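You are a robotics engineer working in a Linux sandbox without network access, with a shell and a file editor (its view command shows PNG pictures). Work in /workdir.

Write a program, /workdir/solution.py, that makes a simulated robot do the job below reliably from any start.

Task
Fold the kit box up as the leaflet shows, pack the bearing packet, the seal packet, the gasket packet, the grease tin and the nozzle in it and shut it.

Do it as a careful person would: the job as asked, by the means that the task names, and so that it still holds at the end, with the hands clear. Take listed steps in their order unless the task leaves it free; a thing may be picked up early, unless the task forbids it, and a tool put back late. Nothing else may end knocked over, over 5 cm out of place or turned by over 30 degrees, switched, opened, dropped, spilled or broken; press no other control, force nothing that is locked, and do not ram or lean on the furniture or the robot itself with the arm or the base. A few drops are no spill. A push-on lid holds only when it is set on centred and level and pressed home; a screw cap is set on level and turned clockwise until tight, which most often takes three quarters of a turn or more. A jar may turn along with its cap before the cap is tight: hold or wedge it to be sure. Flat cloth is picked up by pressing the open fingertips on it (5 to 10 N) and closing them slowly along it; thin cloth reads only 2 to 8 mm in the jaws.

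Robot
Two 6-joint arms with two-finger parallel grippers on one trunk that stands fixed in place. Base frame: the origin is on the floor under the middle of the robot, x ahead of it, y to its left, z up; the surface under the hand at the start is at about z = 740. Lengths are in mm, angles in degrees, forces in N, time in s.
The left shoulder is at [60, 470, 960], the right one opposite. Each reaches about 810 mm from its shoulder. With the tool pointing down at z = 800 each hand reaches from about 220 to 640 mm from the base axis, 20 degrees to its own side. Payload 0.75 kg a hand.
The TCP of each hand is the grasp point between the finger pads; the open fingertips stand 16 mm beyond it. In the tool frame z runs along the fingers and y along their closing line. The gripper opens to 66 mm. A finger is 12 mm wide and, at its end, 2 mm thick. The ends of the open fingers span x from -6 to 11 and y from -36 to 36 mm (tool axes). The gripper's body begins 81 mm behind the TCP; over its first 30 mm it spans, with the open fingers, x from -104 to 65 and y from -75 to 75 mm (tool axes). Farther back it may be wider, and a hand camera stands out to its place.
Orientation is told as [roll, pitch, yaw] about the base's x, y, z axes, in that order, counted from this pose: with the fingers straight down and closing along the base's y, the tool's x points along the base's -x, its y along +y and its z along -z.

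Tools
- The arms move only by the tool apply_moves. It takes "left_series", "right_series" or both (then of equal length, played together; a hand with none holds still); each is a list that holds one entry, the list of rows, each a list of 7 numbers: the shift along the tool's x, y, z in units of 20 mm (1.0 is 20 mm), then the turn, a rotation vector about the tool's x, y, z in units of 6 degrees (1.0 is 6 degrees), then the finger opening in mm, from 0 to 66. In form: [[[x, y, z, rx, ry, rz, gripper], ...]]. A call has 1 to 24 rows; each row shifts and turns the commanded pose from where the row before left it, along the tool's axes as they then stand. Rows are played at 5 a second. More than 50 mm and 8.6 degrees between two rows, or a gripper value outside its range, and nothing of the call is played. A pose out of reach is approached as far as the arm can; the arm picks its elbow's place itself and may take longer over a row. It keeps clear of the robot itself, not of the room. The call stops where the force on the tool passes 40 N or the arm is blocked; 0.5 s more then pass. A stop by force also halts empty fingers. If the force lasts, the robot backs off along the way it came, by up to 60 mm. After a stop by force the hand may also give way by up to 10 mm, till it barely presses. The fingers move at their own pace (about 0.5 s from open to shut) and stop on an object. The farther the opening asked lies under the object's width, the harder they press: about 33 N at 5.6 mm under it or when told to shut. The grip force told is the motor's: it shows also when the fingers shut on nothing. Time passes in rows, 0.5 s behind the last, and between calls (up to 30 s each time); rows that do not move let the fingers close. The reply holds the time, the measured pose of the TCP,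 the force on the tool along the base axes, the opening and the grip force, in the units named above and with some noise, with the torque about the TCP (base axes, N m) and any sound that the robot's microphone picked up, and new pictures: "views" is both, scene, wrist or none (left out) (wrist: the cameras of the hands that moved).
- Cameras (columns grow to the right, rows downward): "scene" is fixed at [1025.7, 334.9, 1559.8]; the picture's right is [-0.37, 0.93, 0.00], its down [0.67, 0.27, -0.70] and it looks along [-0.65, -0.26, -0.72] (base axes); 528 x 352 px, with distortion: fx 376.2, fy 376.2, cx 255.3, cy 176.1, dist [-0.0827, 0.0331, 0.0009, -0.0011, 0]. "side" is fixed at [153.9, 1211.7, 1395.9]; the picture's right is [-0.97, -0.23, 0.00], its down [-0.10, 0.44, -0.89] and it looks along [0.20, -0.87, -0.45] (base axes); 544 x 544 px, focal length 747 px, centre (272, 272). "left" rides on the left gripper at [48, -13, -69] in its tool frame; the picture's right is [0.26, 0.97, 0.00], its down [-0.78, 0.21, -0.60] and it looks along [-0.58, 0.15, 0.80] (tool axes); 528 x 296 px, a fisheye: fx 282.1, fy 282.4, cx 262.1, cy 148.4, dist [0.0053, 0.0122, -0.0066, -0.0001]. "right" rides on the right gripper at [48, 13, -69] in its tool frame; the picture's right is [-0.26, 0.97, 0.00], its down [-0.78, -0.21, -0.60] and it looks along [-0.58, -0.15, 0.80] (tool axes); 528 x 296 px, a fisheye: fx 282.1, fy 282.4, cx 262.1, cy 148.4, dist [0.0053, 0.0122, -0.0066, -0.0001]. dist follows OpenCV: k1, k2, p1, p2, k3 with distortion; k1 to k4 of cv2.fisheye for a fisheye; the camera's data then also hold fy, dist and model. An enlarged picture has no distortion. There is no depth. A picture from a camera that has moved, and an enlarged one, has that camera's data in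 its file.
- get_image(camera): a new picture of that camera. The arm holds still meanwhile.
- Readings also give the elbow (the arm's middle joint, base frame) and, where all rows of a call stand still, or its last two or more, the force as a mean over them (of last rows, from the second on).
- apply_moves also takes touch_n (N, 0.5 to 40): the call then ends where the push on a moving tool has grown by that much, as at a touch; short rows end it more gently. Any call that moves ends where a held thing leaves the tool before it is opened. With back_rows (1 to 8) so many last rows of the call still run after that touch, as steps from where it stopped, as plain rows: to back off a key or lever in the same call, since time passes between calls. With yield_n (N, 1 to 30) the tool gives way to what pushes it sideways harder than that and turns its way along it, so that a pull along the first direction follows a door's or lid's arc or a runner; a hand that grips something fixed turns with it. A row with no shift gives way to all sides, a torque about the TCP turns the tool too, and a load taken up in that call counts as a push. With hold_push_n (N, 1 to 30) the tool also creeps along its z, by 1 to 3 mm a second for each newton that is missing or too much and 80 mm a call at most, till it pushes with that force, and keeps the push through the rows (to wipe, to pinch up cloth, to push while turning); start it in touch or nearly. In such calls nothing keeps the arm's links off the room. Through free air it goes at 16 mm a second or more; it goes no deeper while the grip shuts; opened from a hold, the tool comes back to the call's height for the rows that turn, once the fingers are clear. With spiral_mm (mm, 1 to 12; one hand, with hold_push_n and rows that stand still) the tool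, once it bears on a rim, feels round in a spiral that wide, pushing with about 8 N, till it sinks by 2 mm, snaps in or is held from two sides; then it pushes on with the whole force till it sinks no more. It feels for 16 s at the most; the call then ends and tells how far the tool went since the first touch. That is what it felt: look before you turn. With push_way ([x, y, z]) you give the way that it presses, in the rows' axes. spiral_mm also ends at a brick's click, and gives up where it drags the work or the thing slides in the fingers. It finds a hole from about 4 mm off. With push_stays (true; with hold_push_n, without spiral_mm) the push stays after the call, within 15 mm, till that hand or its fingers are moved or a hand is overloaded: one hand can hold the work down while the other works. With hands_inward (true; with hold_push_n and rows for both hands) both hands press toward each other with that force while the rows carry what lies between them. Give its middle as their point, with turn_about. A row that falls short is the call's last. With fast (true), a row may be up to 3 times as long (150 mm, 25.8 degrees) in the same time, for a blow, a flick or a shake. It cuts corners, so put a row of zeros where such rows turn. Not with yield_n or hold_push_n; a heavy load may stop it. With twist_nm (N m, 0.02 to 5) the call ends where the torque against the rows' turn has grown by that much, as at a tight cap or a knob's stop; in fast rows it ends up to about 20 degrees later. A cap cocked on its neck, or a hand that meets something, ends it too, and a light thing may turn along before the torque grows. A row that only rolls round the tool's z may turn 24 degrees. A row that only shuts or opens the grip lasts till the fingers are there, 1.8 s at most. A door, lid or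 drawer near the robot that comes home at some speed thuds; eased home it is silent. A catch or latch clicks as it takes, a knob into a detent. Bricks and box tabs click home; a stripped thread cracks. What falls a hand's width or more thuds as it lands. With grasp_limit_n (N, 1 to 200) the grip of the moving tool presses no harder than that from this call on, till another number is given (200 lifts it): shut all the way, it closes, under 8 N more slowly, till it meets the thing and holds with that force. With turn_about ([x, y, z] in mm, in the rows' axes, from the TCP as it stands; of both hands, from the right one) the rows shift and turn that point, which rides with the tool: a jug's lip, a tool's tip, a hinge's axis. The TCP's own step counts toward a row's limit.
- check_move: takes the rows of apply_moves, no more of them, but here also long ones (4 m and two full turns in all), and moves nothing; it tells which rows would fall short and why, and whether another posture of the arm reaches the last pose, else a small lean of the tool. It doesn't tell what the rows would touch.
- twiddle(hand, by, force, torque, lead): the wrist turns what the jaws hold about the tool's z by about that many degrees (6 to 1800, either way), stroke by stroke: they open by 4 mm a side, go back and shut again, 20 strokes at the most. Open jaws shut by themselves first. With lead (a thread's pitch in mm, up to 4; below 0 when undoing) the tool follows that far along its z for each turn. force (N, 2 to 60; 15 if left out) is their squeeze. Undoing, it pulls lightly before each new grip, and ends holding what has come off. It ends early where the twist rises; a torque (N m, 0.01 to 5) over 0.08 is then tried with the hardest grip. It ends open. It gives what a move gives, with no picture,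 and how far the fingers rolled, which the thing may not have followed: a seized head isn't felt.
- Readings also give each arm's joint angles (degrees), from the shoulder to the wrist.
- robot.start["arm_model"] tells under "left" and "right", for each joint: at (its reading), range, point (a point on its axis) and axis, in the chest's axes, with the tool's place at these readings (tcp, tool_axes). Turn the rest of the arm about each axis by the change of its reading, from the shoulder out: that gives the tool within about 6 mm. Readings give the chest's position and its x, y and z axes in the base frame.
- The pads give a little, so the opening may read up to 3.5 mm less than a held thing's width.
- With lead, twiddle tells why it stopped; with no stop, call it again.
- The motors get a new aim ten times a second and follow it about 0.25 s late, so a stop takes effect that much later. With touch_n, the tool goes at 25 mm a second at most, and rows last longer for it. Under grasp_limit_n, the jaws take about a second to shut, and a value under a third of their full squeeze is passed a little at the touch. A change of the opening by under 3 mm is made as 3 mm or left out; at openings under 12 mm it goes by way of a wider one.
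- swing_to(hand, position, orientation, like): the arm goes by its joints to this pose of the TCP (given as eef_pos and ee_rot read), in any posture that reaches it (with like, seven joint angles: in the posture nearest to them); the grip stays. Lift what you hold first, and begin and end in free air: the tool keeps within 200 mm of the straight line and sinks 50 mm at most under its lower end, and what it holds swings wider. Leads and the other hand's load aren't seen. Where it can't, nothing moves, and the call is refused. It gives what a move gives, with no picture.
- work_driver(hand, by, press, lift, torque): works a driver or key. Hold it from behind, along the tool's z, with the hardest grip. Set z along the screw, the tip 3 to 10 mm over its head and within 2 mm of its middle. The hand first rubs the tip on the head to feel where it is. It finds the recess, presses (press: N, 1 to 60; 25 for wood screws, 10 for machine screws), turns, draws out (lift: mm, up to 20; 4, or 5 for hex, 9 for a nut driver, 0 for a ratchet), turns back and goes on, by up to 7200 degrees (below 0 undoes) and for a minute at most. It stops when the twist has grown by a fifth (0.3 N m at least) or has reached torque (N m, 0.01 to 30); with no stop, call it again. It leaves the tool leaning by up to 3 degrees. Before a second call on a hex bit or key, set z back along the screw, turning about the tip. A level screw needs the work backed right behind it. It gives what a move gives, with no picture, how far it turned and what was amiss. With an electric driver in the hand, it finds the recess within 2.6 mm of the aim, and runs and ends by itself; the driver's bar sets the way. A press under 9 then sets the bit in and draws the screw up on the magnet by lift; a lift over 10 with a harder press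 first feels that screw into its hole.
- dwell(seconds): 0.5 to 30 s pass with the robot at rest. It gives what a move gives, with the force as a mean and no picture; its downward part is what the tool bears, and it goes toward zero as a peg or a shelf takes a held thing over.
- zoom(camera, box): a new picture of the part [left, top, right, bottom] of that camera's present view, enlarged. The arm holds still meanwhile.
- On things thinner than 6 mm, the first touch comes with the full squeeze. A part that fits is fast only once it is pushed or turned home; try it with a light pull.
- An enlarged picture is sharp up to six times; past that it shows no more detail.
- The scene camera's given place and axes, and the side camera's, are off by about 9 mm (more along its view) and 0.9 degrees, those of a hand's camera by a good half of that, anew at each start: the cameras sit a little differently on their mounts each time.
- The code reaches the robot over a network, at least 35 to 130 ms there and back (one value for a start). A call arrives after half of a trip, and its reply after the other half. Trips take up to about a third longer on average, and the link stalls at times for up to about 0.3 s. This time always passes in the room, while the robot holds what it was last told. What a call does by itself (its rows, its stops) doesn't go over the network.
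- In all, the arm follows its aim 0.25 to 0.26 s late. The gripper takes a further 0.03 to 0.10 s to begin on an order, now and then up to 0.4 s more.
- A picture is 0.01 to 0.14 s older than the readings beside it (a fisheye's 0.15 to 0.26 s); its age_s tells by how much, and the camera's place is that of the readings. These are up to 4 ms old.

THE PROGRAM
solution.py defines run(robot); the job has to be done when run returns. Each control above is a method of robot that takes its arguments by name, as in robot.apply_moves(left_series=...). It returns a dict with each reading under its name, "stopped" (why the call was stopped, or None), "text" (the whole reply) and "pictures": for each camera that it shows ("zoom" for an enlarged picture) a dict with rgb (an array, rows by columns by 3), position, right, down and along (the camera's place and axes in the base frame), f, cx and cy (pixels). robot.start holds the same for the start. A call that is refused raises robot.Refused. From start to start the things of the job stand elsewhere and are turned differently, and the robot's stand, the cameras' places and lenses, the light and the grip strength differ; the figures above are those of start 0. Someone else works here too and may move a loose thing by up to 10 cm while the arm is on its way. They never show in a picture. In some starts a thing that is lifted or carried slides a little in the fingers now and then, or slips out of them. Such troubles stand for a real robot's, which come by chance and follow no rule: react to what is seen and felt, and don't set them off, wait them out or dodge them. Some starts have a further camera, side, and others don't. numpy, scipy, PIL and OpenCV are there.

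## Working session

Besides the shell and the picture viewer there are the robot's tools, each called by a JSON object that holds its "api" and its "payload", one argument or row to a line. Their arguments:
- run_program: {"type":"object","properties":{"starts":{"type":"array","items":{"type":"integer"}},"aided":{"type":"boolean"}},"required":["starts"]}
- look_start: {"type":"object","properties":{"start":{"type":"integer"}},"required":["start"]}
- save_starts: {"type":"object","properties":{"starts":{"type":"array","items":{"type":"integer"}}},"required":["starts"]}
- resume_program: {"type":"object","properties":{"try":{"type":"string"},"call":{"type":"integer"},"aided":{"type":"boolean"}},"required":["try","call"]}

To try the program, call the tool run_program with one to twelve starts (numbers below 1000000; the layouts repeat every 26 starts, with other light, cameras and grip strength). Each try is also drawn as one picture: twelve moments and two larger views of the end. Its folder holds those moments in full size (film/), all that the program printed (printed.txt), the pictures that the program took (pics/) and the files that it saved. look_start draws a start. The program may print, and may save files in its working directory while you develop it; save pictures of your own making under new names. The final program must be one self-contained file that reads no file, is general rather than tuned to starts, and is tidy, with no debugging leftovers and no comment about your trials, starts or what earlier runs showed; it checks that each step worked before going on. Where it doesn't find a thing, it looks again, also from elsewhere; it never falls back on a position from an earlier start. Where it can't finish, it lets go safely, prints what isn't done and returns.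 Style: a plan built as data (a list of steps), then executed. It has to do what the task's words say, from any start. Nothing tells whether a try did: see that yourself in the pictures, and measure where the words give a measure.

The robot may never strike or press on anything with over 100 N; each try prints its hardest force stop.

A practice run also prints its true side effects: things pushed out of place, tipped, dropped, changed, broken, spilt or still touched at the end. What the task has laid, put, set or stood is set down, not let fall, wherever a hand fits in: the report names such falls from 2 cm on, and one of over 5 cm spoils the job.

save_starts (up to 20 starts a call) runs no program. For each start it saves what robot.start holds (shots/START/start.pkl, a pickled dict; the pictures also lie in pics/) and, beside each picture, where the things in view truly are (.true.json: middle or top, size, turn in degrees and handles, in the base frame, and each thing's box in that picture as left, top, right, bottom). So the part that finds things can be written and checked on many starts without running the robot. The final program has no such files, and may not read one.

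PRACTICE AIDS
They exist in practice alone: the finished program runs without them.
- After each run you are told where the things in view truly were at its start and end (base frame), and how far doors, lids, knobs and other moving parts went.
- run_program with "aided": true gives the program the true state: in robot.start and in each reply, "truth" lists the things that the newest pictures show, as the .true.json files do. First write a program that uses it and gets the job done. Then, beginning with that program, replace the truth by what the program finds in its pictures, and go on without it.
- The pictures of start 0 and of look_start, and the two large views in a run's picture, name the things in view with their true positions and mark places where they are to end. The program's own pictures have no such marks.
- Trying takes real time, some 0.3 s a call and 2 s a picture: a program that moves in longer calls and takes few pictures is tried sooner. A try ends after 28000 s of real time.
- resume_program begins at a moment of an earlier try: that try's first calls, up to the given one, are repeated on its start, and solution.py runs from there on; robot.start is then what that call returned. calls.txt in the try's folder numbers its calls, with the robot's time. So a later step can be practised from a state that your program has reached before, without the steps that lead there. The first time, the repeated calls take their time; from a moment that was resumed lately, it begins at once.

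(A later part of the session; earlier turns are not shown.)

```bash
cd /workdir; cat dev/vision.py; cat tmp/shots.py tmp/t.py; cat tmp/mont.py; ls runs | tail -30
```

```text
# ---------------------------------------------------------------- cameras

class View:
    """A picture with its camera's lens and pose."""

    def __init__(self, picture, pose=None):
        self.rgb = picture["rgb"]
        self.lens = {key: picture.get(key) for key in ("f", "fy", "cx", "cy", "dist", "model")}
        self.pose = pose or Pose(picture["position"], np.column_stack([picture[k] for k in ("right", "down", "along")]))

    def project(self, points, pose=None):
        pose, lens = pose or self.pose, self.lens
        x, y, z = np.moveaxis((points - pose.p) @ pose.R, -1, 0)
        k = lens["dist"]
        if lens["model"] == "fisheye":
            radius = np.hypot(x, y) + 1e-9
            angle = np.minimum(np.arctan2(radius, z), 1.6)
            scale = angle * (1 + k[0] * angle**2 + k[1] * angle**4 + k[2] * angle**6 + k[3] * angle**8) / radius
            x, y = x * scale, y * scale
        else:
            x, y = x / np.maximum(z, 1), y / np.maximum(z, 1)
            if k is not None:
                r2 = np.minimum(x * x + y * y, 2)
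                scale = 1 + k[0] * r2 + k[1] * r2**2 + k[4] * r2**3
                x, y = (x * scale + 2 * k[2] * x * y + k[3] * (r2 + 2 * x * x),
                        y * scale + k[2] * (r2 + 2 * y * y) + 2 * k[3] * x * y)
        return np.stack([lens["cx"] + lens["f"] * x, lens["cy"] + (lens["fy"] or lens["f"]) * y], -1)


def sample(image, pixels, outside=None):
    """The image's values at an array of pixels."""
    grid = np.clip(pixels, -1e4, 1e4).astype("f4").reshape(len(pixels), -1, 2)
    border = {"borderMode": cv2.BORDER_REPLICATE} if outside is None else {"borderValue": (outside,) * 3}
    return cv2.remap(image, grid, None, cv2.INTER_LINEAR, **border).reshape(pixels.shape[:-1] + image.shape[2:])


def peaks(response, offsets, reach):
    """For each row of edge responses the offset and the height of its best peak, near ones preferred."""
    k = np.clip(np.argmax(response * np.exp(-0.5 * (offsets / reach) ** 2), 1), 1, len(offsets) - 2)
    before, at, after = (response[np.arange(len(k)), k + d] for d in (-1, 0, 1))
    shift = np.clip(0.5 * (before - after) / np.minimum(before - 2 * at + after, -1e-6), -1, 1)
    return offsets[k] + shift * (offsets[1] - offsets[0]), at * (before > 0) * (after > 0)


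def normals(view, points, ahead, pose):
    """Pixels of edge points, and the unit normals there (to the right of the way ahead)."""
    pixels = view.project(points, pose)
    way = view.project(ahead, pose) - pixels
    way /= np.linalg.norm(way, axis=1, keepdims=True) + 1e-9
    return pixels, np.column_stack([-way[:, 1], way[:, 0]])


def refine(error, start, prior, weights, scale, steps):
    """Robust Gauss-Newton from 'start' with the prior information 'prior' about zero; gives the data's information too."""
    x = start
    for _ in range(3):
        miss = error(x)
        slopes = np.column_stack([(error(x + e) - miss) / e.sum() for e in np.diag(steps)])
        weight = weights / (1 + (miss / scale) ** 2) / scale**2
        information = slopes.T @ (slopes * weight[:, None])
        x = x - np.linalg.solve(information + prior, slopes.T @ (weight * miss) + prior @ x)
    return x, information, error(x)


def finger_edges(width):
    """Points along the fingertips' outline in the tool frame, and points a little farther along it."""
    points, ahead = [], []
    for s in (-1, 1):
        y = s * (width / 2 - 0.15)
        for a, b, count in (((14.1, y + s * 15.25, -14), (8.15, y + s * 2, 16), 14), ((8.15, y, 16), (-1.6, y, 16), 5),
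                            ((-1.6, y, 16), (-16.2, y + s * 4.1, -24), 12)):
            way = vec(*b) - a
            points += [a + way * share for share in np.linspace(0.12, 0.88, count)]
            ahead += [p + 0.01 * s * way for p in points[-count:]]
    return np.array(points), np.array(ahead)


def fit_fingers(view, mount, width):
    """The camera's offset from 'mount' that lays the fingertips' outline on the picture, with its information."""
    points, ahead = finger_edges(width)
    light = cv2.GaussianBlur(view.rgb.max(2).astype("f4"), (0, 0), 0.8)
    soft = cv2.GaussianBlur(np.minimum(light, 130), (0, 0), 2.5)
    tries = [np.r_[mount.R @ (a, b, c), 0, 0, 0] for a in np.arange(-12, 13, 2.0) for b in np.arange(-12, 13, 2.0)
             for c in np.arange(-28, 29, 4.0)]

    def contrast(x):
        pixels, normal = normals(view, points, ahead, mount.nudged(x))
        return np.mean(sample(soft, pixels + 3 * normal) - sample(soft, pixels - 3 * normal))

    x = max(tries, key=contrast)
    prior = np.diag(vec(15, 15, 15, 0.6, 0.6, 0.6) ** -2)
    for reach in (12, 6, 3, 3):
        pixels, normal = normals(view, points, ahead, mount.nudged(x))
        offsets = np.arange(-reach, reach + 0.1, 0.5)
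        profile = sample(light, pixels[:, None] + offsets[:, None] * normal[:, None])
        shift, height = peaks(ndimage.gaussian_filter1d(profile, 2, axis=1, order=1), offsets, reach)
        found = pixels + shift[:, None] * normal
        x, information, miss = refine(lambda y: np.sum((view.project(points, mount.nudged(y)) - found) * normal, 1),
                                      x, prior, height > 4, reach / 4, [0.05] * 6)
    return x, information, np.mean((np.abs(miss) < 1) & (height > 4))


# ---------------------------------------------------------------- the flat blank

OUTLINE = [[(0, 180), (30, 180), (32, 183), (63, 183), (65, 180), (80.7, 180), (83, 135.3), (83, 128.5), (87.7, 128.5)],
           [(89.6, 128.5), (89.6, 137.7), (121.5, 137.7), (131.5, 118), (131.5, 78.5), (133.2, 78.5), (133.2, -78.7), (131.5, -78.7),
            (131.5, -113), (121.5, -132.7), (89.6, -132.7)],
           [(90, -137), (100.5, -146.5), (111, -160), (121, -178), (121, -260.6), (82.3, -275.3), (82.3, -282.6),
            (77, -282.6), (65.7, -321.5), (0, -321.5)]]
CUTS = [[(87.7, 128.5), (87.7, 84)], [(89.6, 84), (89.6, 128.5)], [(89.6, -132.7), (89.6, -84)], [(86.5, -84), (86.5, -129)],
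        [(29.2, 72.5), (65.8, 72.5), (65.8, 77.2), (29.2, 77.2), (29.2, 72.5)]]


def blank_edges(lines):
    points, ahead = [], []
    for line in lines:
        for a, b in zip(line, line[1:]):
            way = vec(*b, 3) - vec(*a, 3)
            count = int(np.linalg.norm(way) / 4)
            for share in (np.arange(count) + 0.5) / max(count, 1):
                p = vec(*a, 3) + way * share
                points += [p, p * (-1, 1, 1)]
                ahead += [p - 0.5 * unit(way), (p + 0.5 * unit(way)) * (-1, 1, 1)]
    return np.array(points), np.array(ahead)


def dark_mask(rgb):
    dark = (cv2.GaussianBlur(rgb.max(2), (0, 0), 1) < 55).astype("u1")
    return cv2.dilate(cv2.morphologyEx(dark, cv2.MORPH_OPEN, np.ones((7, 7), "u1")), np.ones((9, 9), "u1"))


def fit_blank(view, camera, doubt):
    """The camera's pose in the flat blank's frame, starting from 'camera', with its information and the edge points found."""
    brown = cv2.GaussianBlur(view.rgb[..., 0].astype("f4") - view.rgb[..., 2], (0, 0), 0.7)
    brown /= np.percentile(brown, 92)
    hidden = dark_mask(view.rgb).astype("f4")
    x, prior = np.zeros(6), np.diag(doubt**-2.0)
    for reach, blur in ((50, 3), (35, 3), (20, 2), (12, 1.5), (8, 1), (4, 0.7), (3, 0.7), (3, 0.7)):
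        points, ahead = blank_edges(OUTLINE + (CUTS if reach < 10 else []))
        pixels, normal = normals(view, points, ahead, camera.nudged(x))
        offsets = np.arange(-reach, reach + 0.1, 0.5)
        grid = pixels[:, None] + offsets[:, None] * normal[:, None]
        response = -5 * blur * ndimage.gaussian_filter1d(sample(brown, grid), 2 * blur, axis=1, order=1)
        shift, height = peaks(response * (sample(hidden, grid, 1) == 0), offsets, reach)
        found = pixels + shift[:, None] * normal
        x, information, miss = refine(lambda y: np.sum((view.project(points, camera.nudged(y)) - found) * normal, 1),
                                      x, prior, height > 0.25, reach / 4, [0.05] * 6)
    good = (height > 0.25) & (np.abs(miss) < 1.2)
    return camera.nudged(x), information, good.sum(), good.sum() / max(1, np.sum(sample(hidden, pixels, 1) == 0))


def find_blank(views):
    """The flat blank's place and turn from fixed cameras, and how well its shape fits there."""
    step = 3.0
    xs, ys = np.meshgrid(np.arange(0, 950, step), np.arange(-700, 700, step), indexing="ij")
    votes = 0
    for view in views:
        top = sample(view.rgb, view.project(np.dstack([xs, ys, xs * 0 + BENCH_Z + 2])), 0).astype("f4")
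        red, green, blue = np.moveaxis(top, -1, 0)
        votes = votes + 1.0 * ((red > 1.05 * green) & (red > 1.3 * blue) & (red > 70)) - 1.0 * ((green > 1.08 * red) & (green > 60))
    half = np.array(sum(OUTLINE, []), float)
    shape = np.vstack([half, half[::-1] * (-1, 1)]) + (0, 70)
    best = (-1,)
    for yaw in range(-180, 180, 3):
        inside = np.zeros((201, 201), "u1")
        cv2.fillPoly(inside, [np.round((shape @ turn(EZ, yaw)[:2, :2].T)[:, ::-1] / step * 8 + 800).astype("i4")], 1, shift=3)
        rim = cv2.dilate(inside, np.ones((13, 13), "u1")) - inside
        kernel = inside.astype("f4") - rim
        score = cv2.filter2D(votes.astype("f4"), -1, kernel, borderType=cv2.BORDER_CONSTANT) / np.abs(kernel).sum()
        i, j = np.unravel_index(np.argmax(score), score.shape)
        if score[i, j] > best[0]:
            best = (score[i, j], vec(xs[i, j], ys[i, j], 0) + turn(EZ, yaw) @ vec(0, 70, 0), yaw)
    return vec(best[1][0], best[1][1], best[2]), best[0] / len(views)


# ---------------------------------------------------------------- calibration

ERROR_DOUBT = vec(1.2, 1, 1, 3, 2.5, 4, 10, 10, 10, 0.6, 0.6, 0.6, 0.08, 0.1, 0.15, 0.2, 0.2, 0.3)
ERROR_MEAN = np.r_[np.zeros(12), 0.06, 0.03, 0.1, 0.12, 0.1, 0.35]
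LOOK_SLOP = vec(0.8, 0.8, 0.8, 0.2, 0.2, 0.2)


def whitener(information, slop):
    return np.linalg.cholesky(np.linalg.inv(np.linalg.inv(information + 1e-4 * np.eye(len(slop))) + np.diag(slop**2))).T


def solve_errors(arms, place, looks, fingers):
    """Both arms' joint offsets, camera mounts and play, and the blank's place, from all looks at the blank so far."""
    def misses(x):
        errors = dict(zip(arms, x[3:].reshape(2, 18)))
        parts = [(x[:3] - place) / (40, 40, 10)] + [(errors[arm] - ERROR_MEAN) / ERROR_DOUBT for arm in arms]
        parts += [white @ (errors[arm][6:12] - offset) for arm, offset, white in fingers]
        from_bench = on_bench(*x[:3]).inverse()
        for arm, reading, side, camera, white in looks:
            e = errors[arm]
            parts.append(white @ (from_bench * forward(arm.name, reading + e[:6] - e[12:] * side) * arm.mount(e)).minus(camera))
        return np.concatenate(parts)

    fit = least_squares(misses, np.r_[place, arms[0].errors, arms[1].errors], loss="soft_l1", f_scale=2, max_nfev=8)
    for arm, errors in zip(arms, fit.x[3:].reshape(2, 18)):
        arm.errors = errors
    return fit.x[:3], fit.fun[-6 * len(looks):].reshape(-1, 6)
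import pickle,glob,sys,os,importlib.util,numpy as np,cv2
sp=importlib.util.spec_from_file_location('S','/workdir/solution.py');S=importlib.util.module_from_spec(sp);os.chdir('/tmp');sp.loader.exec_module(S);os.chdir('/workdir')
def load(run): return pickle.load(open(f'/workdir/runs/{run}/shots.pkl','rb'))
def mont(ims,out,n=3):
    h=max(i.shape[0] for i in ims);w=max(i.shape[1] for i in ims)
    M=np.zeros((h*((len(ims)+n-1)//n),w*n,3),'u1')
    for k,i in enumerate(ims): M[k//n*h:k//n*h+i.shape[0],k%n*w:k%n*w+i.shape[1]]=i
    cv2.imwrite(out,M[...,::-1])
def draw(sight,box,pose,sc=1):
    im=cv2.resize(sight.rgb,None,fx=sc,fy=sc,interpolation=cv2.INTER_CUBIC)
    _,_,px,n,bare=sight.edges(S.stacked(box),pose)
    for p,b in zip(px,bare): cv2.circle(im,tuple(np.round(((p+.5)*sc-.5)*8).astype(int)),6,(255,0,0) if b else (0,80,255),-1,cv2.LINE_AA,3)
    return im
def truth_angles(tr,flip=1): return {S.own_name(t['name'][8:],flip):t['now'] for t in tr if 'now' in t}
def truth_place(tr,gauge):
    t={t['name']:t for t in tr}['kit box'];b=gauge*S.on_bench(t['centre'][0],t['centre'][1],t['yaw']+180)
    return S.vec(b.p[0],b.p[1],np.degrees(np.arctan2(b.R[1,0],b.R[0,0])))
AB={n:''.join(w[0] for w in n.split()).upper() for n in S.FLAPS};AB.update({'front wall':'FW','far wing':'Fw','near wing':'Nw','lid':'LID'})
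import sys,time;sys.path.insert(0,'/workdir/tmp')
from shots import *
gauge=S.Pose(*pickle.load(open('runs/043_start0/ck_sides.pkl','rb'))[4]['gauge'])
ims=[];rng=np.random.default_rng(0)
seqs=[('032_start0',{},['far side','near side']),('034_start0',{},['near side']),('035_start0',{'near side':73},['far side','far wing']),
 ('043_start0',{'near side':73,'far side':66,'far wing':15},['far side','near side','near front ear','far front ear','near back ear','far back ear','inner wall']),
 ('050_start0',pickle.load(open('runs/049_start0/ck_x.pkl','rb'))[4]['angles'],['lid flap','near wing','far wing'])]
for run,a0,worked in seqs:
    box=S.Box([400,0,0],{**dict.fromkeys(S.FLAPS,0.0),**a0})
    for n,h,p,c,t,w,tr in load(run):
        if w<60 or t[0][2]<830: continue
        tp=truth_place(tr,gauge);ta=truth_angles(tr)
        box.place=tp+rng.normal(size=3)*(12,12,2)
        s=S.Sight(p,S.Pose(*c));t0=time.time()
        box,share,poses=S.track_box(box,[s],worked)
        print(run[:3],n,h[0],(box.place-tp).round(1),round(share,2),' '.join(f"{AB[k]}={box.angles[k]:.0f}/{ta.get(k,np.nan):.0f}" for k in S.FLAPS if k in worked and (box.angles[k]>2 or ta.get(k,0)>2) or abs(box.angles[k]-ta.get(k,box.angles[k]))>3),f'{time.time()-t0:.1f}s')
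        if (run[:3],n) in[('034',82),('043',231),('043',318),('050',508)]: ims.append(draw(s,box,poses[0],1.5))
mont(ims,'tmp/m.png',2)
import sys,cv2,numpy as np
out=sys.argv[1]; nc=int(sys.argv[2]); sc=float(sys.argv[3]); fs=sys.argv[4:]
ims=[]
for f in fs:
    im=cv2.imread(f)
    if sc<0: im=im[::-1,::-1].copy()
    im=cv2.resize(im,None,fx=abs(sc),fy=abs(sc),interpolation=cv2.INTER_AREA if abs(sc)<1 else cv2.INTER_CUBIC)
    cv2.putText(im,f.split('/')[-1][:-4],(3,12),0,0.45,(0,255,255),1)
    ims.append(im)
H=max(i.shape[0] for i in ims);W=max(i.shape[1] for i in ims)
nr=(len(ims)+nc-1)//nc
M=np.zeros((nr*H,nc*W,3),np.uint8)
for k,im in enumerate(ims):
    M[k//nc*H:k//nc*H+im.shape[0],k%nc*W:k%nc*W+im.shape[1]]=im
cv2.imwrite(out,M)
035_start0
036_start0
037_start0
038_start0
039_start0
040_start0
041_start0
042_start0
043_start0
044_start0
045_start0
046_start0
047_start0
048_start0
049_start0
050_start0
051_start0
052_start0
053_start0
054_start0
055_start0
056_start0
057_start1
057_start10
057_start11
057_start15
057_start17
057_start2
057_start24
057_start5
```

```bash
cd /workdir; ls runs/049_start0 runs/043_start0; ls old/dev1; tail -n 30 runs/049_start0/log.txt; cat runs/043_start0/log.txt | cut -c1-220 | tail -n 70
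```

```text
runs/043_start0:
calls.pkl
calls.txt
ck_ears.pkl
ck_iw.pkl
ck_over.pkl
ck_sides.pkl
ck_up.pkl
film
film.png
log.txt
pics
printed.txt
shots.pkl
solution.py

runs/049_start0:
calls.pkl
calls.txt
ck_x.pkl
film
film.png
log.txt
pics
printed.txt
shots.pkl
solution.py
base0.py
base1.py
box.py
build.sh
calib.py
core.py
devkit.py
flat.py
fold.py
parts.py
track.py
vision.py
work.py
379 loose box[428, -11, 743] y-2 t1 FW=90 IW=119 LBE=76 LS=88 RBE=77 RFE=90 RS=88 WT=53 | l [42 76 15] e[ 3  0 -3] w13.4 g2.1 r [-74  76  58] e[ 1 -1 -3] w0.0 g25.2
381 light box[428, -12, 743] y-2 t1 FW=90 IW=120 LBE=76 LS=88 RBE=77 RFE=90 RS=88 WT=56 | l [42 78 15] e[ 2  0 -3] w10.6 g4.6 r [-73  76  57] e[ 1 -1 -4] w0.0 g25.6
383 P8 F[-1.2 -0.2 14.9] box[428, -12, 745] y-2 t2 BW=-1 FW=90 IW=119 LBE=76 LS=88 RBE=77 RFE=90 RS=88 WT=58 | l [42 78 15] e[ 3  0 -3] w10.2 g3.2 r [-73  77  54] e[ 1 -1  3] w0.0 g25.5
385 P14 F[-1.5 -2.6 19.2] box[428, -12, 744] y-2 t1 FW=90 IW=119 LBE=76 LS=88 RBE=77 RFE=90 RS=88 WT=60 | l [42 78 14] e[ 3  1 -4] w8.6 g13.8 r [-73  77  54] e[ 1 -1  3] w0.0 g25.6
387 P20 F[-2.9 -4.7 23.7] box[428, -12, 743] y-2 t1 FW=90 IW=119 LBE=76 LS=88 RBE=77 RFE=90 RS=88 WT=61 | l [42 78 14] e[ 3  1 -4] w8.6 g13.6 r [-73  76  54] e[ 1 -2  3] w0.0 g25.8
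389 P26 F[-1.   2.2 28.9] box[428, -12, 743] y-2 t1 FW=90 IW=117 LBE=76 LS=88 RBE=77 RFE=90 RS=88 WT=63 | l [42 78 14] e[ 2  1 -4] w8.6 g13.6 r [-73  76  54] e[ 1 -2  3] w0.0 g25.3
391 P32 F[ 3.   7.4 32.8] box[428, -12, 743] y-2 t1 FW=90 IW=108 LBE=76 LS=88 RBE=77 RFE=90 RS=88 WT=72 | l [42 78 14] e[ 2  1 -4] w8.6 g14.3 r [-73  75  52] e[ 1 -3  1] w0.0 g25.4
393 sq box[428, -12, 743] y-2 t1 FW=90 IW=101 LBE=76 LS=89 RBE=77 RFE=90 RS=89 WT=79 | l [42 78 14] e[ 2  1 -4] w8.6 g14.5 r [-73  75  52] e[ 1 -3  1] w0.0 g25.6
   !! 394 heard: click, click
395 loose box[428, -12, 742] y-2 t0 FW=91 IW=94 LBE=76 LS=89 RBE=77 RFE=90 RS=89 WT=87 | l [42 77 14] e[ 3 -1 -4] w13.4 g0.0 r [-72  74  51] e[ 2 -3  0] w0.0 g25.7
397 off box[426, -15, 742] y-1 t0 FW=89 IW=93 LBE=76 LS=89 RBE=77 RFE=90 RS=89 WT=86 | l [45 79 14] e[ 3 -1 -4] w13.4 g0.0 r [-69  79  66] e[ 2 -3 -2] w0.0 g26.0
399 open box[426, -15, 742] y-1 t0 FW=89 IW=93 LBE=76 LS=89 RBE=77 RFE=90 RS=89 WT=86 | l [45 80 14] e[ 2  0 -4] w23.7 g0.2 r [-69  79  67] e[ 2 -3 -1] w0.0 g26.1
CHECKPOINT x call 400
183 pic None l box[398, -3, 742] y0 t0 LS=70 RS=73
   tried 47.4 49.6 0.1
   folded 48 160 17.3 21.9 5.7 box[388, 3, 741] y2 t0 LBE=-4 LFE=-4 LS=136 RS=72
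195 pic None l box[384, 2, 742] y2 t0 LS=78 RS=72
   tried 47.4 49.7 0.1
   folded 48 160 18.2 21.9 6.1 box[379, 6, 741] y3 t0 LBE=-7 LFE=-7 LS=140 RS=72
207 pic None l box[376, 5, 742] y3 t0 LS=82 RS=72
216 pic None l box[397, -1, 742] y1 t0 LS=82 RS=72
   tried 49.6 49.6 7.7
   folded 48 160 18.2 21.9 7.4 box[402, -3, 741] y2 t0 LS=82 RBE=-15 RFE=-15 RS=144
231 pic None l box[407, 1, 742] y1 t0 LS=82 RBE=-5 RFE=-4 RS=82
CHECKPOINT sides call 232
275 pic None l box[407, 1, 742] y1 t0 LFE=77 LS=82 RBE=78 RFE=79 RS=83
CHECKPOINT ears call 276
   caught 61.1 59.8 8.6
   rolled (np.float64(38.0), np.float64(56.32233995532814)) 54.4 7.3 box[411, -4, 742] y0 t0 IW=36 LBE=76 LFE=77 LS=82 RBE=77 RFE=79 RS=83 WT=14
290 pic inner wall l box[408, -4, 742] y0 t0 IW=14 LFE=77 LS=82 RBE=77 RFE=79 RS=83 WT=1
   caught 61.1 57.9 10.0
   rolled (np.float64(36.0), np.float64(52.27952170826329)) 49.9 8.6 box[410, -8, 742] y0 t0 IW=63 LBE=76 LFE=77 LS=82 RBE=77 RFE=79 RS=83 WT=7
304 pic inner wall l box[405, -8, 742] y0 t0 IW=30 LFE=77 LS=82 RBE=77 RFE=79 RS=83 WT=3
   tried 47.0 49.1 1.0
   folded 26 115 19.5 24.4 2.1 box[407, -9, 742] y-1 t0 IW=111 LBE=76 LFE=77 LS=82 RBE=77 RFE=79 RS=83 WT=10
318 pic inner wall l box[406, -12, 742] y0 t0 IW=59 LFE=77 LS=82 RBE=77 RFE=79 RS=83 WT=4
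CHECKPOINT iw call 319
327 broken box[406, -10, 741] y0 t0 FW=41 IW=34 LFE=77 LS=82 RBE=77 RFE=79 RS=83 WT=2 | l [  4 127  55] e[ 4  5 -6] w1.9 g33.5 r [-6 17  5] e[-6  4  2] w0.0 g25.7
335 up box[406, -10, 741] y0 t0 FW=89 IW=26 LBE=76 LFE=89 RBE=77 RFE=89 | l [ 5 72 73] e[5 2 0] w2.2 g21.3 r [  -3 -108    3] e[-3  2  0] w0.0 g25.7
339 rest box[406, -10, 741] y0 t0 FW=43 IW=51 LBE=76 LFE=77 RBE=77 RFE=79 WT=2 | l [ -9 107  99] e[ 1 -2 -2] w43.8 g0.0 r [  -3 -108    3] e[-3  2  0] w0.0 g25.7
CHECKPOINT up call 340
344 (84, 6, 72, 66) box[406, -10, 741] y0 t0 FW=80 IW=80 LBE=76 LFE=87 RBE=77 RFE=87 WT=7 | l [ 0 87 65] e[ 0 -2 -2] w65.6 g0.1 r [  -3 -108    3] e[-3  2  0] w0.0 g25.8
345 snap  box[406, -10, 741] y0 t0 FW=80 IW=80 LBE=76 LFE=87 RBE=77 RFE=87 WT=7
347 (86, 12, 100, 66) box[406, -10, 741] y0 t0 FW=89 IW=91 LBE=76 LFE=99 RBE=77 RFE=93 WT=8 | l [ 1 77 51] e[ 1 -9  5] w65.9 g0.6 r [  -3 -108    3] e[-3  2  0] w0.0 g26.0
348 snap  box[406, -10, 741] y0 t0 FW=89 IW=92 LBE=76 LFE=99 RBE=77 RFE=92 WT=8
350 (88, 25, 105, 36) box[406, -10, 741] y0 t0 FW=90 IW=114 LBE=76 LFE=90 RBE=77 RFE=90 WT=12 | l [ 0 69 36] e[ 0 -3 -1] w36.2 g0.8 r [  -3 -108    3] e[-3  2  0] w0.0 g25.4
351 snap  box[406, -10, 741] y0 t0 FW=90 IW=114 LBE=76 LFE=90 RBE=77 RFE=90 WT=12
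353 (90, 55, 100, 24) box[406, -10, 741] y0 t0 FW=90 IW=119 LBE=76 LFE=90 RBE=77 RFE=90 WT=18 | l [ 1 68 32] e[ 1 -5  8] w26.2 g14.0 r [  -3 -108    3] e[-3  2  0] w0.0 g26.1
354 snap  box[406, -10, 741] y0 t0 FW=90 IW=119 LBE=76 LFE=90 RBE=77 RFE=90 WT=19
CHECKPOINT over call 355
```

```bash
cd /workdir; for r in 043 045 047 049 050 053 054 056; do echo "=== $r"; awk '/^def experiment/,0' runs/${r}_start0/solution.py; done; cat runs/045_start0/log.txt | cut -c1-200; cat runs/056_start0/log.txt | cut -c1-200
```

```text
=== 043
def experiment(rig):
    job=TrueJob(rig,'035_start0/ck_sides.pkl');F,A=job.fore,job.aft;job.home=vec(392,0,0)
    for nm,al in(('far side',45),('near side',50)):
      for k in range(3):
        centre_box(job)
        Straddle(rig,F,job.box,nm,job.box.way(0,1),al).fold(160);job.look(F)
        if job.box.angles[nm]>79: break
    centre_box(job);job.save('sides')
    hold_down(rig,{A:prop_pose(A,job.box.at(0,-170,CARD))},22)
    for nm in('near front ear','far front ear'):
        turn_ear(job,F,nm,150)
    lift_off(rig,A);rig.travel(F,rest_pose(F))
    hold_down(rig,{F:prop_pose(F,job.box.at(0,150,CARD))},22)
    for nm in('near back ear','far back ear'):
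        turn_ear(job,A,nm,150)
    lift_off(rig,F);rig.travel(A,rest_pose(A));job.look(F)
    job.save('ears')
    raise_flap(job,F,'inner wall',(-1,0),0,115);job.save('iw')
    lift_front_wall(job);job.state('rest');job.save('up')
    over(job)
=== 045
def experiment(rig):
    job=TrueJob(rig,'043_start0/ck_over.pkl');F,A=job.fore,job.aft;box=job.box
    ax=tool_axes(-EZ,box.way(-1,0))
    P=lambda w,z:placed(box.at(0,83-w/2,z),ax,TIP)
    for w,z in((22,22),(16,20),(11,19),(9,18)):
        rig.move(F,P(w,z),max(w-7,0),pace=2,rest=2,grasp_limit_n=200,push=-6*EZ);job.state(f'w{w}')
    job.save('squeezed')
    rig.move(F,P(12,18),13,rest=2);job.state('eased')
    rig.move(F,P(18,22),18,rest=2);job.state('open')
    rig.move(F,P(26,30),26,rest=2);job.state('open')
=== 047
def experiment(rig):
    job=TrueJob(rig,'045_start0/ck_squeezed.pkl');F,A=job.fore,job.aft;box=job.box
    ax=tool_axes(-EZ,box.way(-1,0))
    P=lambda w,z,r=0,x=0:placed(box.at(x,82-w/2,z),ax,TIP)
    rig.move(F,P(12,18),12,rest=1,push=-3*EZ);rig.move(F,P(12,18,x=62),12,pace=6,rest=2,push=box.way(1,0,-3));rig.move(F,F.target(),0,rest=2,grasp_limit_n=14);job.state('slid')
    lift_off(rig,A)
    top=placed(box.at(-66,76,53),tool_axes(lean(box.way(1,0.35),28),box.way(0.35,-1)),TIP)
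    rig.travel(A,top.shifted(box.way(-20,-40,50)),0);rig.move(A,top.shifted(8*EZ),pace=10);rig.settle(A);job.state('over');job.scene(y=50,half=130)
    job.save('ready')
    for p in(4,12,20,27,33):
        rig.move(A,top,push=-p*EZ,pace=3,rest=2);job.state(f'P{p} F{A.force}')
        if 'click' in rig.heard: break
    rig.move(A,top.shifted(15*EZ),rest=1);job.state('off')
    rig.move(F,P(26,20,x=62),26,rest=2);job.state('open')
    job.save('x')
=== 049
def experiment(rig):
    job=TrueJob(rig,'047_start0/ck_ready.pkl');F,A=job.fore,job.aft;box=job.box
    top=A.target().shifted(-8*EZ)
    rig.move(F,F.target().shifted(box.way(0,-1)),15,rest=2,grasp_limit_n=5);job.state('loose')
    rig.move(F,F.target(),0,rest=8,grasp_limit_n=5);job.state('light')
    for p in(8,14,20,26,32):
        rig.move(A,top.shifted(-2*EZ),push=-p*EZ,pace=3,rest=3);job.state(f'P{p} F{A.force}')
        if 'click' in rig.heard: break
    if 'click' not in rig.heard:
        rig.move(F,F.target(),0,rest=5,grasp_limit_n=30);job.state(f'sq')
        rig.move(F,F.target(),14,rest=5,grasp_limit_n=5);job.state(f'loose')
    rig.move(A,top.shifted(15*EZ),rest=1);job.state('off')
    rig.move(F,F.target(),24,rest=2);job.state('open')
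    job.save('x')
=== 050
def experiment(rig):
    job=TrueJob(rig,'049_start0/ck_x.pkl');F,A=job.fore,job.aft;box=job.box;job.home=vec(410,0,0)
    lift_off(rig,F,A);rig.travel(F,rest_pose(F));job.look(A,'lid');job.state('begin')
    for name,eye,peak in(('lid flap',(-1,0),160),('near wing',(0,-1),150),('far wing',(0,-1),150)):
        raise_flap(job,A,name,eye,0,peak);job.state(name);job.save(name.replace(' ','_'))
=== 053
def experiment(rig):
    job=TrueJob(rig,'050_start0/ck_near_wing.pkl');F,A=job.fore,job.aft;box=job.box;job.home=vec(410,0,0)
    n='far wing'
    Straddle(rig,A,box,n,box.way(0,-1)).lift(12);job.look(A,'lid');box.angles[n]=29
    Straddle(rig,A,box,n,box.way(0,-1)).fold(150);job.look(A,'lid');centre_box(job);box.angles[n]=70
    Straddle(rig,A,box,n,box.way(0,-1)).fold(152);job.look(A,'lid');box.angles[n]=84;centre_box(job);job.save('wings')
    hold_down(rig,{F:stand_pose(box,(0,78,50),-1,30)},14)
    for n in('far back ear','near back ear'): press_ear(job,A,n);job.state(n)
    lift_off(rig,F);job.look(A,'lid');job.save('ears')
    raise_back_wall(job);job.state('up');job.scene(y=-80,z=60,half=220);job.save('bw')
    box.angles['back wall']=max(box.angles['back wall'],40)
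    shut_lid(job)
=== 054
def experiment(rig):
    job=TrueJob(rig,'053_start0/ck_ears.pkl');F,A=job.fore,job.aft;box=job.box;job.home=vec(410,0,0)
    raise_back_wall(job);job.state('up');job.look(F,'back wall');job.save('bw')
    box.angles['back wall']=max(box.angles['back wall'],40)
    shut_lid(job)
=== 056
def experiment(rig):
    job=TrueJob(rig,'054_start0/ck_bw.pkl');F,A=job.fore,job.aft;box=job.box;job.home=vec(410,0,0)
    hold_down(rig, {F: stand_pose(box, (45, 40, CARD), -1, 20)}, 24)
    g=placed(box.at(-72,-10,36),tool_axes(box.way(0,.3,-1),box.way(0,-1)),TIP)
    rig.travel(A,g.shifted(box.way(-40,-60,190)),0);rig.move(A,[g.shifted(60*EZ),g])
    for p in(3,6):
        rig.move(A,g.shifted(box.way(-10,0)),push=box.way(-p,0),pace=4,rest=2);job.state(f'out{p}')
        if box.angles['near side']<89.3: break
    rig.move(A,[g,g.shifted(60*EZ),g.shifted(box.way(-40,-60,190))]);lift_off(rig,F);job.state('x')
    job.look(F,'back wall');box.angles['back wall']=31
    shut_lid(job)
357 w22 box[407, -10, 741] y-1 t0 FW=90 IW=124 LBE=76 LS=87 RBE=77 RFE=90 WT=37 | l [-1 74 25] e[1 2 3] w16.6 g10.9 r [  -2 -108    3] e[-3  2  0] w0.0 g26.0
359 w16 box[407, -10, 741] y-1 t0 FW=91 IW=122 LBE=76 LS=88 RBE=77 RFE=90 WT=54 | l [ 0 76 21] e[0 1 1] w10.6 g10.4 r [  -2 -108    3] e[-3  2  0] w0.0 g25.6
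361 w11 box[407, -10, 741] y-1 t0 FW=91 IW=121 LBE=76 LS=88 RBE=77 RFE=90 WT=59 | l [ 0 77 18] e[ 0  0 -1] w8.3 g20.4 r [  -2 -108    3] e[-3  2  0] w0.0 g25.7
363 w9 box[407, -10, 741] y-1 t0 FW=91 IW=121 LBE=76 LS=88 RBE=77 RFE=90 WT=59 | l [ 0 77 18] e[ 0 -1  0] w8.0 g33.0 r [  -2 -108    3] e[-3  2  0] w0.0 g25.9
CHECKPOINT squeezed call 364
366 eased box[407, -10, 741] y-1 t0 FW=90 IW=119 LBE=76 LS=88 RBE=77 RFE=90 WT=52 | l [ 0 76 17] e[ 0 -1 -1] w13.4 g2.8 r [  -2 -108    3] e[-3  2  0] w0.0 g25.8
368 open box[407, -10, 742] y-1 t0 FW=90 IW=115 LBE=76 LS=88 RBE=77 RFE=90 WT=47 | l [ 1 73 20] e[ 1 -1 -2] w18.2 g2.0 r [  -2 -108    3] e[-3  2  0] w0.0 g25.6
370 open box[407, -10, 744] y-1 t2 BW=2 FW=88 IW=106 LBE=76 LS=87 RBE=77 RFE=89 WT=44 | l [ 0 70 27] e[ 0  0 -3] w25.3 g1.9 r [  -2 -108    3] e[-3  2  0] w0.0 g25.3
628 out3 box[427, 2, 741] y-2 t0 BW=30 FW=89 IW=93 LBE=88 LS=90 RBE=87 RFE=90 RS=89 WT=86 | l [46 30  3] e[-1 -1  0] w0.0 g0.0 r [-76 -20  36] e[ 4 -3  0] w0.0 g12.7
631 x box[428, 1, 741] y-2 t0 BW=30 FW=89 IW=93 LBE=88 LS=90 RBE=87 RFE=90 RS=89 WT=86 | l [46 32 78] e[1 1 0] w1.0 g0.0
633 pic back wall l box[428, 1, 741] y-2 t0 FL=88 FW=89 IW=93 LID=8 RBE=87 RFE=90 RS=89 RW=86 WT=86
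634 snap back wall box[428, 1, 741] y-2 t0 FL=88 FW=89 IW=93 LID=8 RBE=87 RFE=90 RS=89 RW=86 WT=86
643 lid(88, 10) box[428, 1, 742] y-2 t0 FL=88 FW=90 IW=93 LID=17 LS=90 LW=88 RFE=90 RW=86 WT=86 | l [24 77 51] e[4 0 0] w0.0 g8.5 r [-24 -73 172] e[ 1 -4 -2] w0.0 g13.0
645 lid(88, 45) box[428, 1, 742] y-2 t0 FL=88 FW=90 IW=93 LID=40 LS=90 LW=88 RFE=90 RW=86 WT=86 | l [24 77 51] e[4 0 0] w0.0 g9.2 r [-23  -3 143] e[ 2 -3  0] w0.0 g13.4
647 lid(88, 58) box[428, 1, 741] y-2 t0 FL=88 FW=90 IW=93 LID=53 LS=90 LW=88 RFE=90 RW=87 WT=86 | l [24 77 51] e[4 0 0] w0.0 g8.7 r [-23  16 123] e[ 2 -3  1] w0.0 g13.6
CHECKPOINT half call 648
651 low box[428, 4, 742] y-2 t0 FL=88 FW=89 IW=93 LID=67 LW=88 RFE=90 RS=89 RW=87 WT=86 | l [21 98 72] e[ 1  2 -1] w0.0 g8.7 r [-23  30  97] e[ 2 -1  3] w0.0 g13.5
653 tucked box[427, 4, 741] y-3 t0 FL=109 FW=89 IW=93 LID=67 LW=88 RFE=90 RS=89 RW=87 WT=86 | l [23 65 74] e[3 3 1] w0.0 g8.7 r [-23  30  97] e[ 2 -1  3] w0.0 g13.3
655 entered box[424, -2, 742] y-7 t0 FL=97 FW=89 IW=93 LID=77 LW=88 RFE=90 RS=89 RW=87 WT=86 | l [21 72 74] e[3 3 1] w0.0 g8.6 r [-23  41  79] e[ 3 -3  2] w0.0 g13.0
657 clear box[424, -1, 742] y-7 t0 FL=97 FW=89 IW=93 LID=77 LW=88 RFE=90 RS=89 RW=87 WT=86 | l [ 16 123  89] e[-1  2 -2] w0.0 g8.7 r [-23  41  79] e[ 2 -2  2] w0.0 g13.2
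659 home3 box[424, -1, 741] y-7 t0 FL=89 FW=89 IW=93 LID=92 LW=88 RFE=90 RS=89 RW=88 WT=86 | l [ 15 123  89] e[-2  2 -2] w0.0 g9.1 r [-25  40  47] e[ 0 -4 -4] w0.0 g13.1
661 home12 box[424, -1, 741] y-7 t0 FL=87 FW=89 IW=93 LID=93 LW=88 RFE=90 RS=90 RW=88 WT=86 | l [ 15 123  89] e[-2  2 -2] w0.0 g9.0 r [-25  38  45] e[ 0 -6 -5] w0.0 g12.5
663 free box[422, -3, 741] y-7 t0 FL=88 FW=89 IW=93 LID=92 LW=88 RFE=90 RS=90 RW=88 WT=86 | l [ 17 126  89] e[-2  2 -2] w0.0 g8.8 r [-24  39 124] e[ 0 -2 -2] w0.0 g12.6
664 snap  box[422, -3, 741] y-7 t0 FL=88 FW=89 IW=93 LID=92 LW=88 RFE=90 RS=90 RW=88 WT=86
```

```bash
cd /workdir; cat runs/050_start0/log.txt runs/053_start0/log.txt runs/054_start0/log.txt| cut -c1-190 | head -80; awk '/^def experiment/,0' runs/057_start1/solution.py; cat tmp/t2.py
```

```text
404 pic lid r box[426, -15, 742] y-1 t0 LBE=76 LS=89 LW=15 RBE=77 RS=89
405 begin box[426, -15, 742] y-1 t0 LBE=76 LS=89 LW=15 RBE=77 RS=89 | r [-101 -273  132] e[-2  2 -1] w65.9 g0.1
   caught 56.0 54.1 9.5
   !! 413 stopped in row 19 (right hand): the force on the tool passed its limit at 40 N (the readings are from after the stop); the command
   rolled (np.float64(52.0), np.float64(47.066335693361914)) 39.4 0.1 box[429, -10, 742] y-1 t0 FL=34 LBE=76 LS=89 LW=15 RBE=77 RS=89
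420 pic lid flap r box[426, -8, 742] y-1 t0 FL=34 LBE=76 LS=89 LW=15 RBE=77 RS=89
   tried 48.3 50.2 1.1
   folded 32 157.52820107363164 12.2 15.7 16.8 box[426, -10, 742] y-1 t0 FL=157 LBE=76 LS=89 LW=15 RBE=77 RS=89
435 pic lid flap r box[429, -4, 742] y-1 t0 FL=87 LBE=76 LS=89 LW=15 RBE=77 RS=89
436 lid flap box[429, -4, 742] y-1 t0 FL=87 LBE=76 LS=89 LW=15 RBE=77 RS=89 | r [-103 -278  134] e[-1  1  0] w65.6 g0.0
CHECKPOINT lid_flap call 437
   caught 58.6 45.4 0.1
448 pic near wing r box[431, -4, 742] y-1 t0 FL=87 LBE=76 LS=89 LW=15 RBE=77 RS=89
   caught 48.3 34.6 0.0
462 pic near wing r box[447, -5, 742] y1 t0 FL=87 LBE=76 LS=89 LW=15 RBE=77 RS=89
471 pic None l box[422, -2, 742] y-1 t0 FL=87 FW=89 IW=93 LBE=76 LS=89 RBE=77 RS=89 WT=86
   caught 58.6 49.9 12.3
   rolled (np.float64(52.0), np.float64(46.862251227318865)) 41.9 9.0 box[429, 1, 742] y-1 t0 FL=87 IW=93 RBE=77 RFE=90 RS=89 RW=70 WT=86
484 pic near wing r box[433, -3, 742] y-2 t0 FL=87 FW=89 IW=93 LS=89 RBE=77 RS=89 RW=36 WT=86
493 pic None l box[423, -3, 742] y-2 t0 FL=87 FW=89 IW=93 LBE=76 LS=89 RBE=77 RS=89 WT=86
   tried 48.6 49.9 3.2
   folded 33 150 13.1 19.4 0.0 box[422, -3, 742] y-2 t0 FL=87 FW=89 IW=93 RBE=77 RS=89 RW=154 WT=86
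508 pic near wing r box[426, -5, 742] y-2 t0 FL=87 FW=89 IW=93 LS=89 RBE=77 RS=89 RW=86 WT=86
509 near wing box[426, -5, 742] y-2 t0 FL=87 FW=89 IW=93 LS=89 RBE=77 RS=89 RW=86 WT=86 | l [-99  79 128] e[ 0  0 -3] w65.9 g0.0 r [-102 -274  134] e[-1  1  0] w65.6 g0.0
CHECKPOINT near_wing call 510
   caught 58.6 53.8 9.5
   !! 520 stopped in row 19 (right hand): the held thing left the tool; the commanded pose is now the measured one
   rolled (np.float64(52.0), np.float64(36.387808150766105)) 37.4 2.1 box[421, -8, 742] y-4 t0 FL=87 IW=93 LBE=76 LW=86 RS=89 RW=86 WT=86
   !! 522 stopped in row 3 (right hand): the held thing left the tool; the commanded pose is now the measured one
527 pic far wing r box[415, -9, 742] y-3 t0 FL=87 FW=89 IW=93 LS=89 RBE=77 RS=89 RW=86 WT=86
   caught 47.7 34.6 0.2
538 pic far wing r box[413, -9, 742] y-3 t0 FL=87 FW=89 IW=93 LS=89 RBE=77 RS=89 RW=86 WT=86
   caught 50.6 38.1 0.0
552 pic far wing r box[412, -9, 742] y-3 t0 FL=87 FW=89 IW=93 LS=89 RBE=77 RS=89 RW=86 WT=86
   caught 57.3 44.2 0.1
566 pic far wing r box[412, -9, 742] y-3 t0 FL=87 FW=89 IW=93 LS=89 RBE=77 RS=89 RW=86 WT=86
   caught 46.7 33.9 0.1
580 pic far wing r box[409, -10, 742] y-4 t0 FL=87 FW=89 IW=93 LS=89 RBE=77 RS=89 RW=86 WT=86
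   caught 47.7 35.5 0.0
593 pic far wing r box[406, -13, 742] y-5 t0 FL=87 FW=89 IW=93 LS=89 RBE=77 RS=89 RW=86 WT=86
602 pic None l box[422, -3, 742] y-2 t0 FL=87 FW=89 IW=93 LS=89 RBE=77 RFE=90 RS=89 WT=86
   caught 50.2 37.8 0.0
615 pic far wing r box[422, -3, 742] y-2 t0 FL=87 FW=89 IW=93 RBE=77 RFE=90 RS=89 RW=86 WT=86
   caught 52.2 39.4 0.2
629 pic far wing r box[422, -4, 742] y-2 t0 FL=87 FW=89 IW=93 RBE=77 RFE=90 RS=89 RW=86 WT=86
   caught 55.7 42.9 0.1
643 pic far wing r box[421, -4, 742] y-2 t0 FL=87 FW=89 IW=93 RBE=77 RFE=90 RS=89 RW=86 WT=86
   caught 52.8 40.3 0.0
657 pic far wing r box[420, -4, 742] y-2 t0 FL=87 FW=89 IW=93 RBE=77 RFE=90 RS=89 RW=86 WT=86
   caught 56.0 44.5 0.1
671 pic far wing r box[420, -4, 742] y-3 t0 FL=87 FW=89 IW=93 RBE=77 RFE=90 RS=89 RW=86 WT=86
   caught 52.5 40.6 0.1
684 pic far wing r box[419, -4, 742] y-3 t0 FL=87 FW=89 IW=93 RBE=77 RFE=90 RS=89 RW=86 WT=86
Traceback (most recent call last):
  File "solution.py", line 952, in run
    try: experiment(rig)
         ~~~~~~~~~~^^^^^
  File "solution.py", line 1016, in experiment
    raise_flap(job,A,name,eye,0,peak);job.state(name);job.save(name.replace(' ','_'))
    ~~~~~~~~~~^^^^^^^^^^^^^^^^^^^^^^^
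  File "solution.py", line 768, in raise_flap
    raise Failed(f"the {name} doesn't stay up")
<run_path>.Failed: the far wing doesn't stay up

   caught 61.4 55.0 9.9
   !! 520 stopped in row 16 (right hand): the held thing left the tool; the commanded pose is now the measured one
   rolled (np.float64(46.0), np.float64(40.36979039137256)) 39.0 0.0 box[419, -9, 742] y-4 t0 FL=87 FW=89 IW=93 LBE=76 LW=77 RS=89 WT=86
527 pic lid r box[417, -8, 742] y-4 t0 FL=87 FW=89 IW=93 LS=89 RBE=77 RS=89 RW=86 WT=86
   tried 49.6 51.1 0.8
   folded 30 150 12.2 17.7 2.2 box[417, -9, 742] y-5 t0 FL=87 IW=93 LBE=76 LW=147 RS=89 RW=85 WT=86
540 pic lid r box[413, -8, 742] y-6 t0 FL=87 FW=89 IW=93 LW=81 RBE=77 RS=89 RW=85 WT=86
549 pic None l box[421, -4, 742] y-3 t0 FL=87 FW=89 IW=93 LS=89 RBE=77 RFE=90 RS=89 WT=86
   tried 47.4 49.6 0.0
   folded 48 152 21.1 27.1 0.1 box[420, -8, 742] y-4 t0 FL=87 LBE=76 LW=154 RFE=90 RS=89 RW=85 WT=86
562 pic lid r box[418, -8, 742] y-5 t0 FL=87 FW=89 IW=93 RBE=77 RFE=90 RS=89 RW=85 WT=86
571 pic None l box[421, -4, 742] y-2 t0 FL=87 FW=89 IW=93 LS=89 RBE=77 RFE=90 RS=89 WT=86
CHECKPOINT wings call 572
579 pressed box[422, -7, 742] y-2 t0 FW=90 IW=93 LBE=168 LS=90 RBE=77 RFE=90 RS=89 WT=86 | l [ 1 81 50] e[3 0 0] w1.0 g2.4 r [ 84 -48  29] e[ 2 -2  0] w12.2 g0.1
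581 far back ear box[422, -7, 742] y-2 t0 FW=90 IW=93 LBE=88 LS=90 LW=88 RFE=90 RS=89 WT=86 | l [ 1 81 50] e[3 0 0] w1.0 g2.4 r [ 71 -87  82] e[ 0 -1 -2] w43.2 g0.0
585 pressed box[422, -7, 742] y-2 t0 FW=90 IW=93 LBE=88 LS=90 RBE=164 RFE=90 RS=91 WT=86 | l [ 2 81 50] e[3 0 0] w1.0 g2.9 r [-80 -52  29] e[ 2 -3  0] w12.5 g0.6
def experiment(rig):
    T={t['name']:t for t in rig.robot.truth}
    t0=time.time()
    place=calibrate(rig);log('place',place,'true',T['kit box']['centre'],wrap(T['kit box']['yaw']+180),time.time()-t0)
    checkpoint(rig,'cal',place)
    box=Box(place)
    for arm in rig.arms:
        for (x,y),hd in(((400,330),0),((620,330),-10),((420,480),20),((420,480),-60)):
            rig.travel(arm,look_pose(arm,vec(x,y*arm.sign,BENCH_Z),400,hd*arm.sign,-8),66,rest=1);pic(rig,arm,'survey')
        for n in ITEMS:
            if n in T and T[n]['centre'][1]*arm.sign>0:
                c=vec(*T[n]['centre']);aw=unit((c-arm.shoulder)*(1,1,0))
                for t in range(0,50,5):
                    p=placed(c+70*EZ-20*aw,tool_axes(lean(aw,t),-aw),np.zeros(3))
                    if arm.strain([p])<1: break
                rig.travel(arm,p,66,rest=1);pic(rig,arm,n)
        rig.travel(arm,rest_pose(arm))
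    log('time',time.time()-t0)
import sys,time;sys.path.insert(0,'/workdir/tmp')
from shots import *
K=S.kit()
for st in sys.argv[1:]:
    run=f'057_start{st}';L=load(run);ck=pickle.load(open(f'runs/{run}/ck_cal.pkl','rb'))
    T={}
    import json
    for f in glob.glob(f'shots/{st}/pics/*.true.json'):
        for t in json.load(open(f))['things']: T[t['name']]=t
    b=T['kit box'];gauge=S.on_bench(*ck[4])*S.on_bench(*b['centre'][:2],b['yaw']+180).inverse()
    fing={h:S.finger_mask([s[2]['rgb'] for s in L if s[1]==h]) for h in('left','right')}
    for k,(n,h,p,c,t,w,tr) in enumerate(L):
        T.update({t['name']:t for t in tr})
        s=S.Survey(p,S.Pose(*c),fing[h]);o=''
        for nm,part in K.items():
            tp=gauge(T[nm]['centre']);u=s.project(tp[None])[0];vis=10<u[0]<518 and 10<u[1]<286 and not fing[h][int(u[1]),int(u[0])] and np.linalg.norm(tp-c[0])<520
            pl=s.find_part(part,S.vec(480,380*(1 if h=='left' else -1)),300)
            if pl is not None and nm[:2] not in('gr','no') and np.abs(pl[:2]-tp[:2]).max()<14: pass
            elif pl is not None:
                e=pl[:2]-tp[:2];dy=0 if part.round else (pl[2]-T[nm]['yaw']-(90 if nm[:2]=='ga' else 0)-ck[4][2]+b['yaw']+180+45*(1+(nm[:2]=='ga')))%(90*(1+(nm[:2]=='ga')))-45*(1+(nm[:2]=='ga'))
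                o+=f" {nm[:2]}{'!!' if np.abs(e).max()>8 else ''}({e[0]:.0f},{e[1]:.0f},{dy:.0f};{s.score:.2f})"
            elif vis or s.score>.4: o+=f' {nm[:2]}-{"MISS" if vis else "fp"}({s.score:.2f})'
        print(f'{st}.{k}',o.replace('0.','.'),end=' |' if k%13 not in(6,12) else '\n')
```

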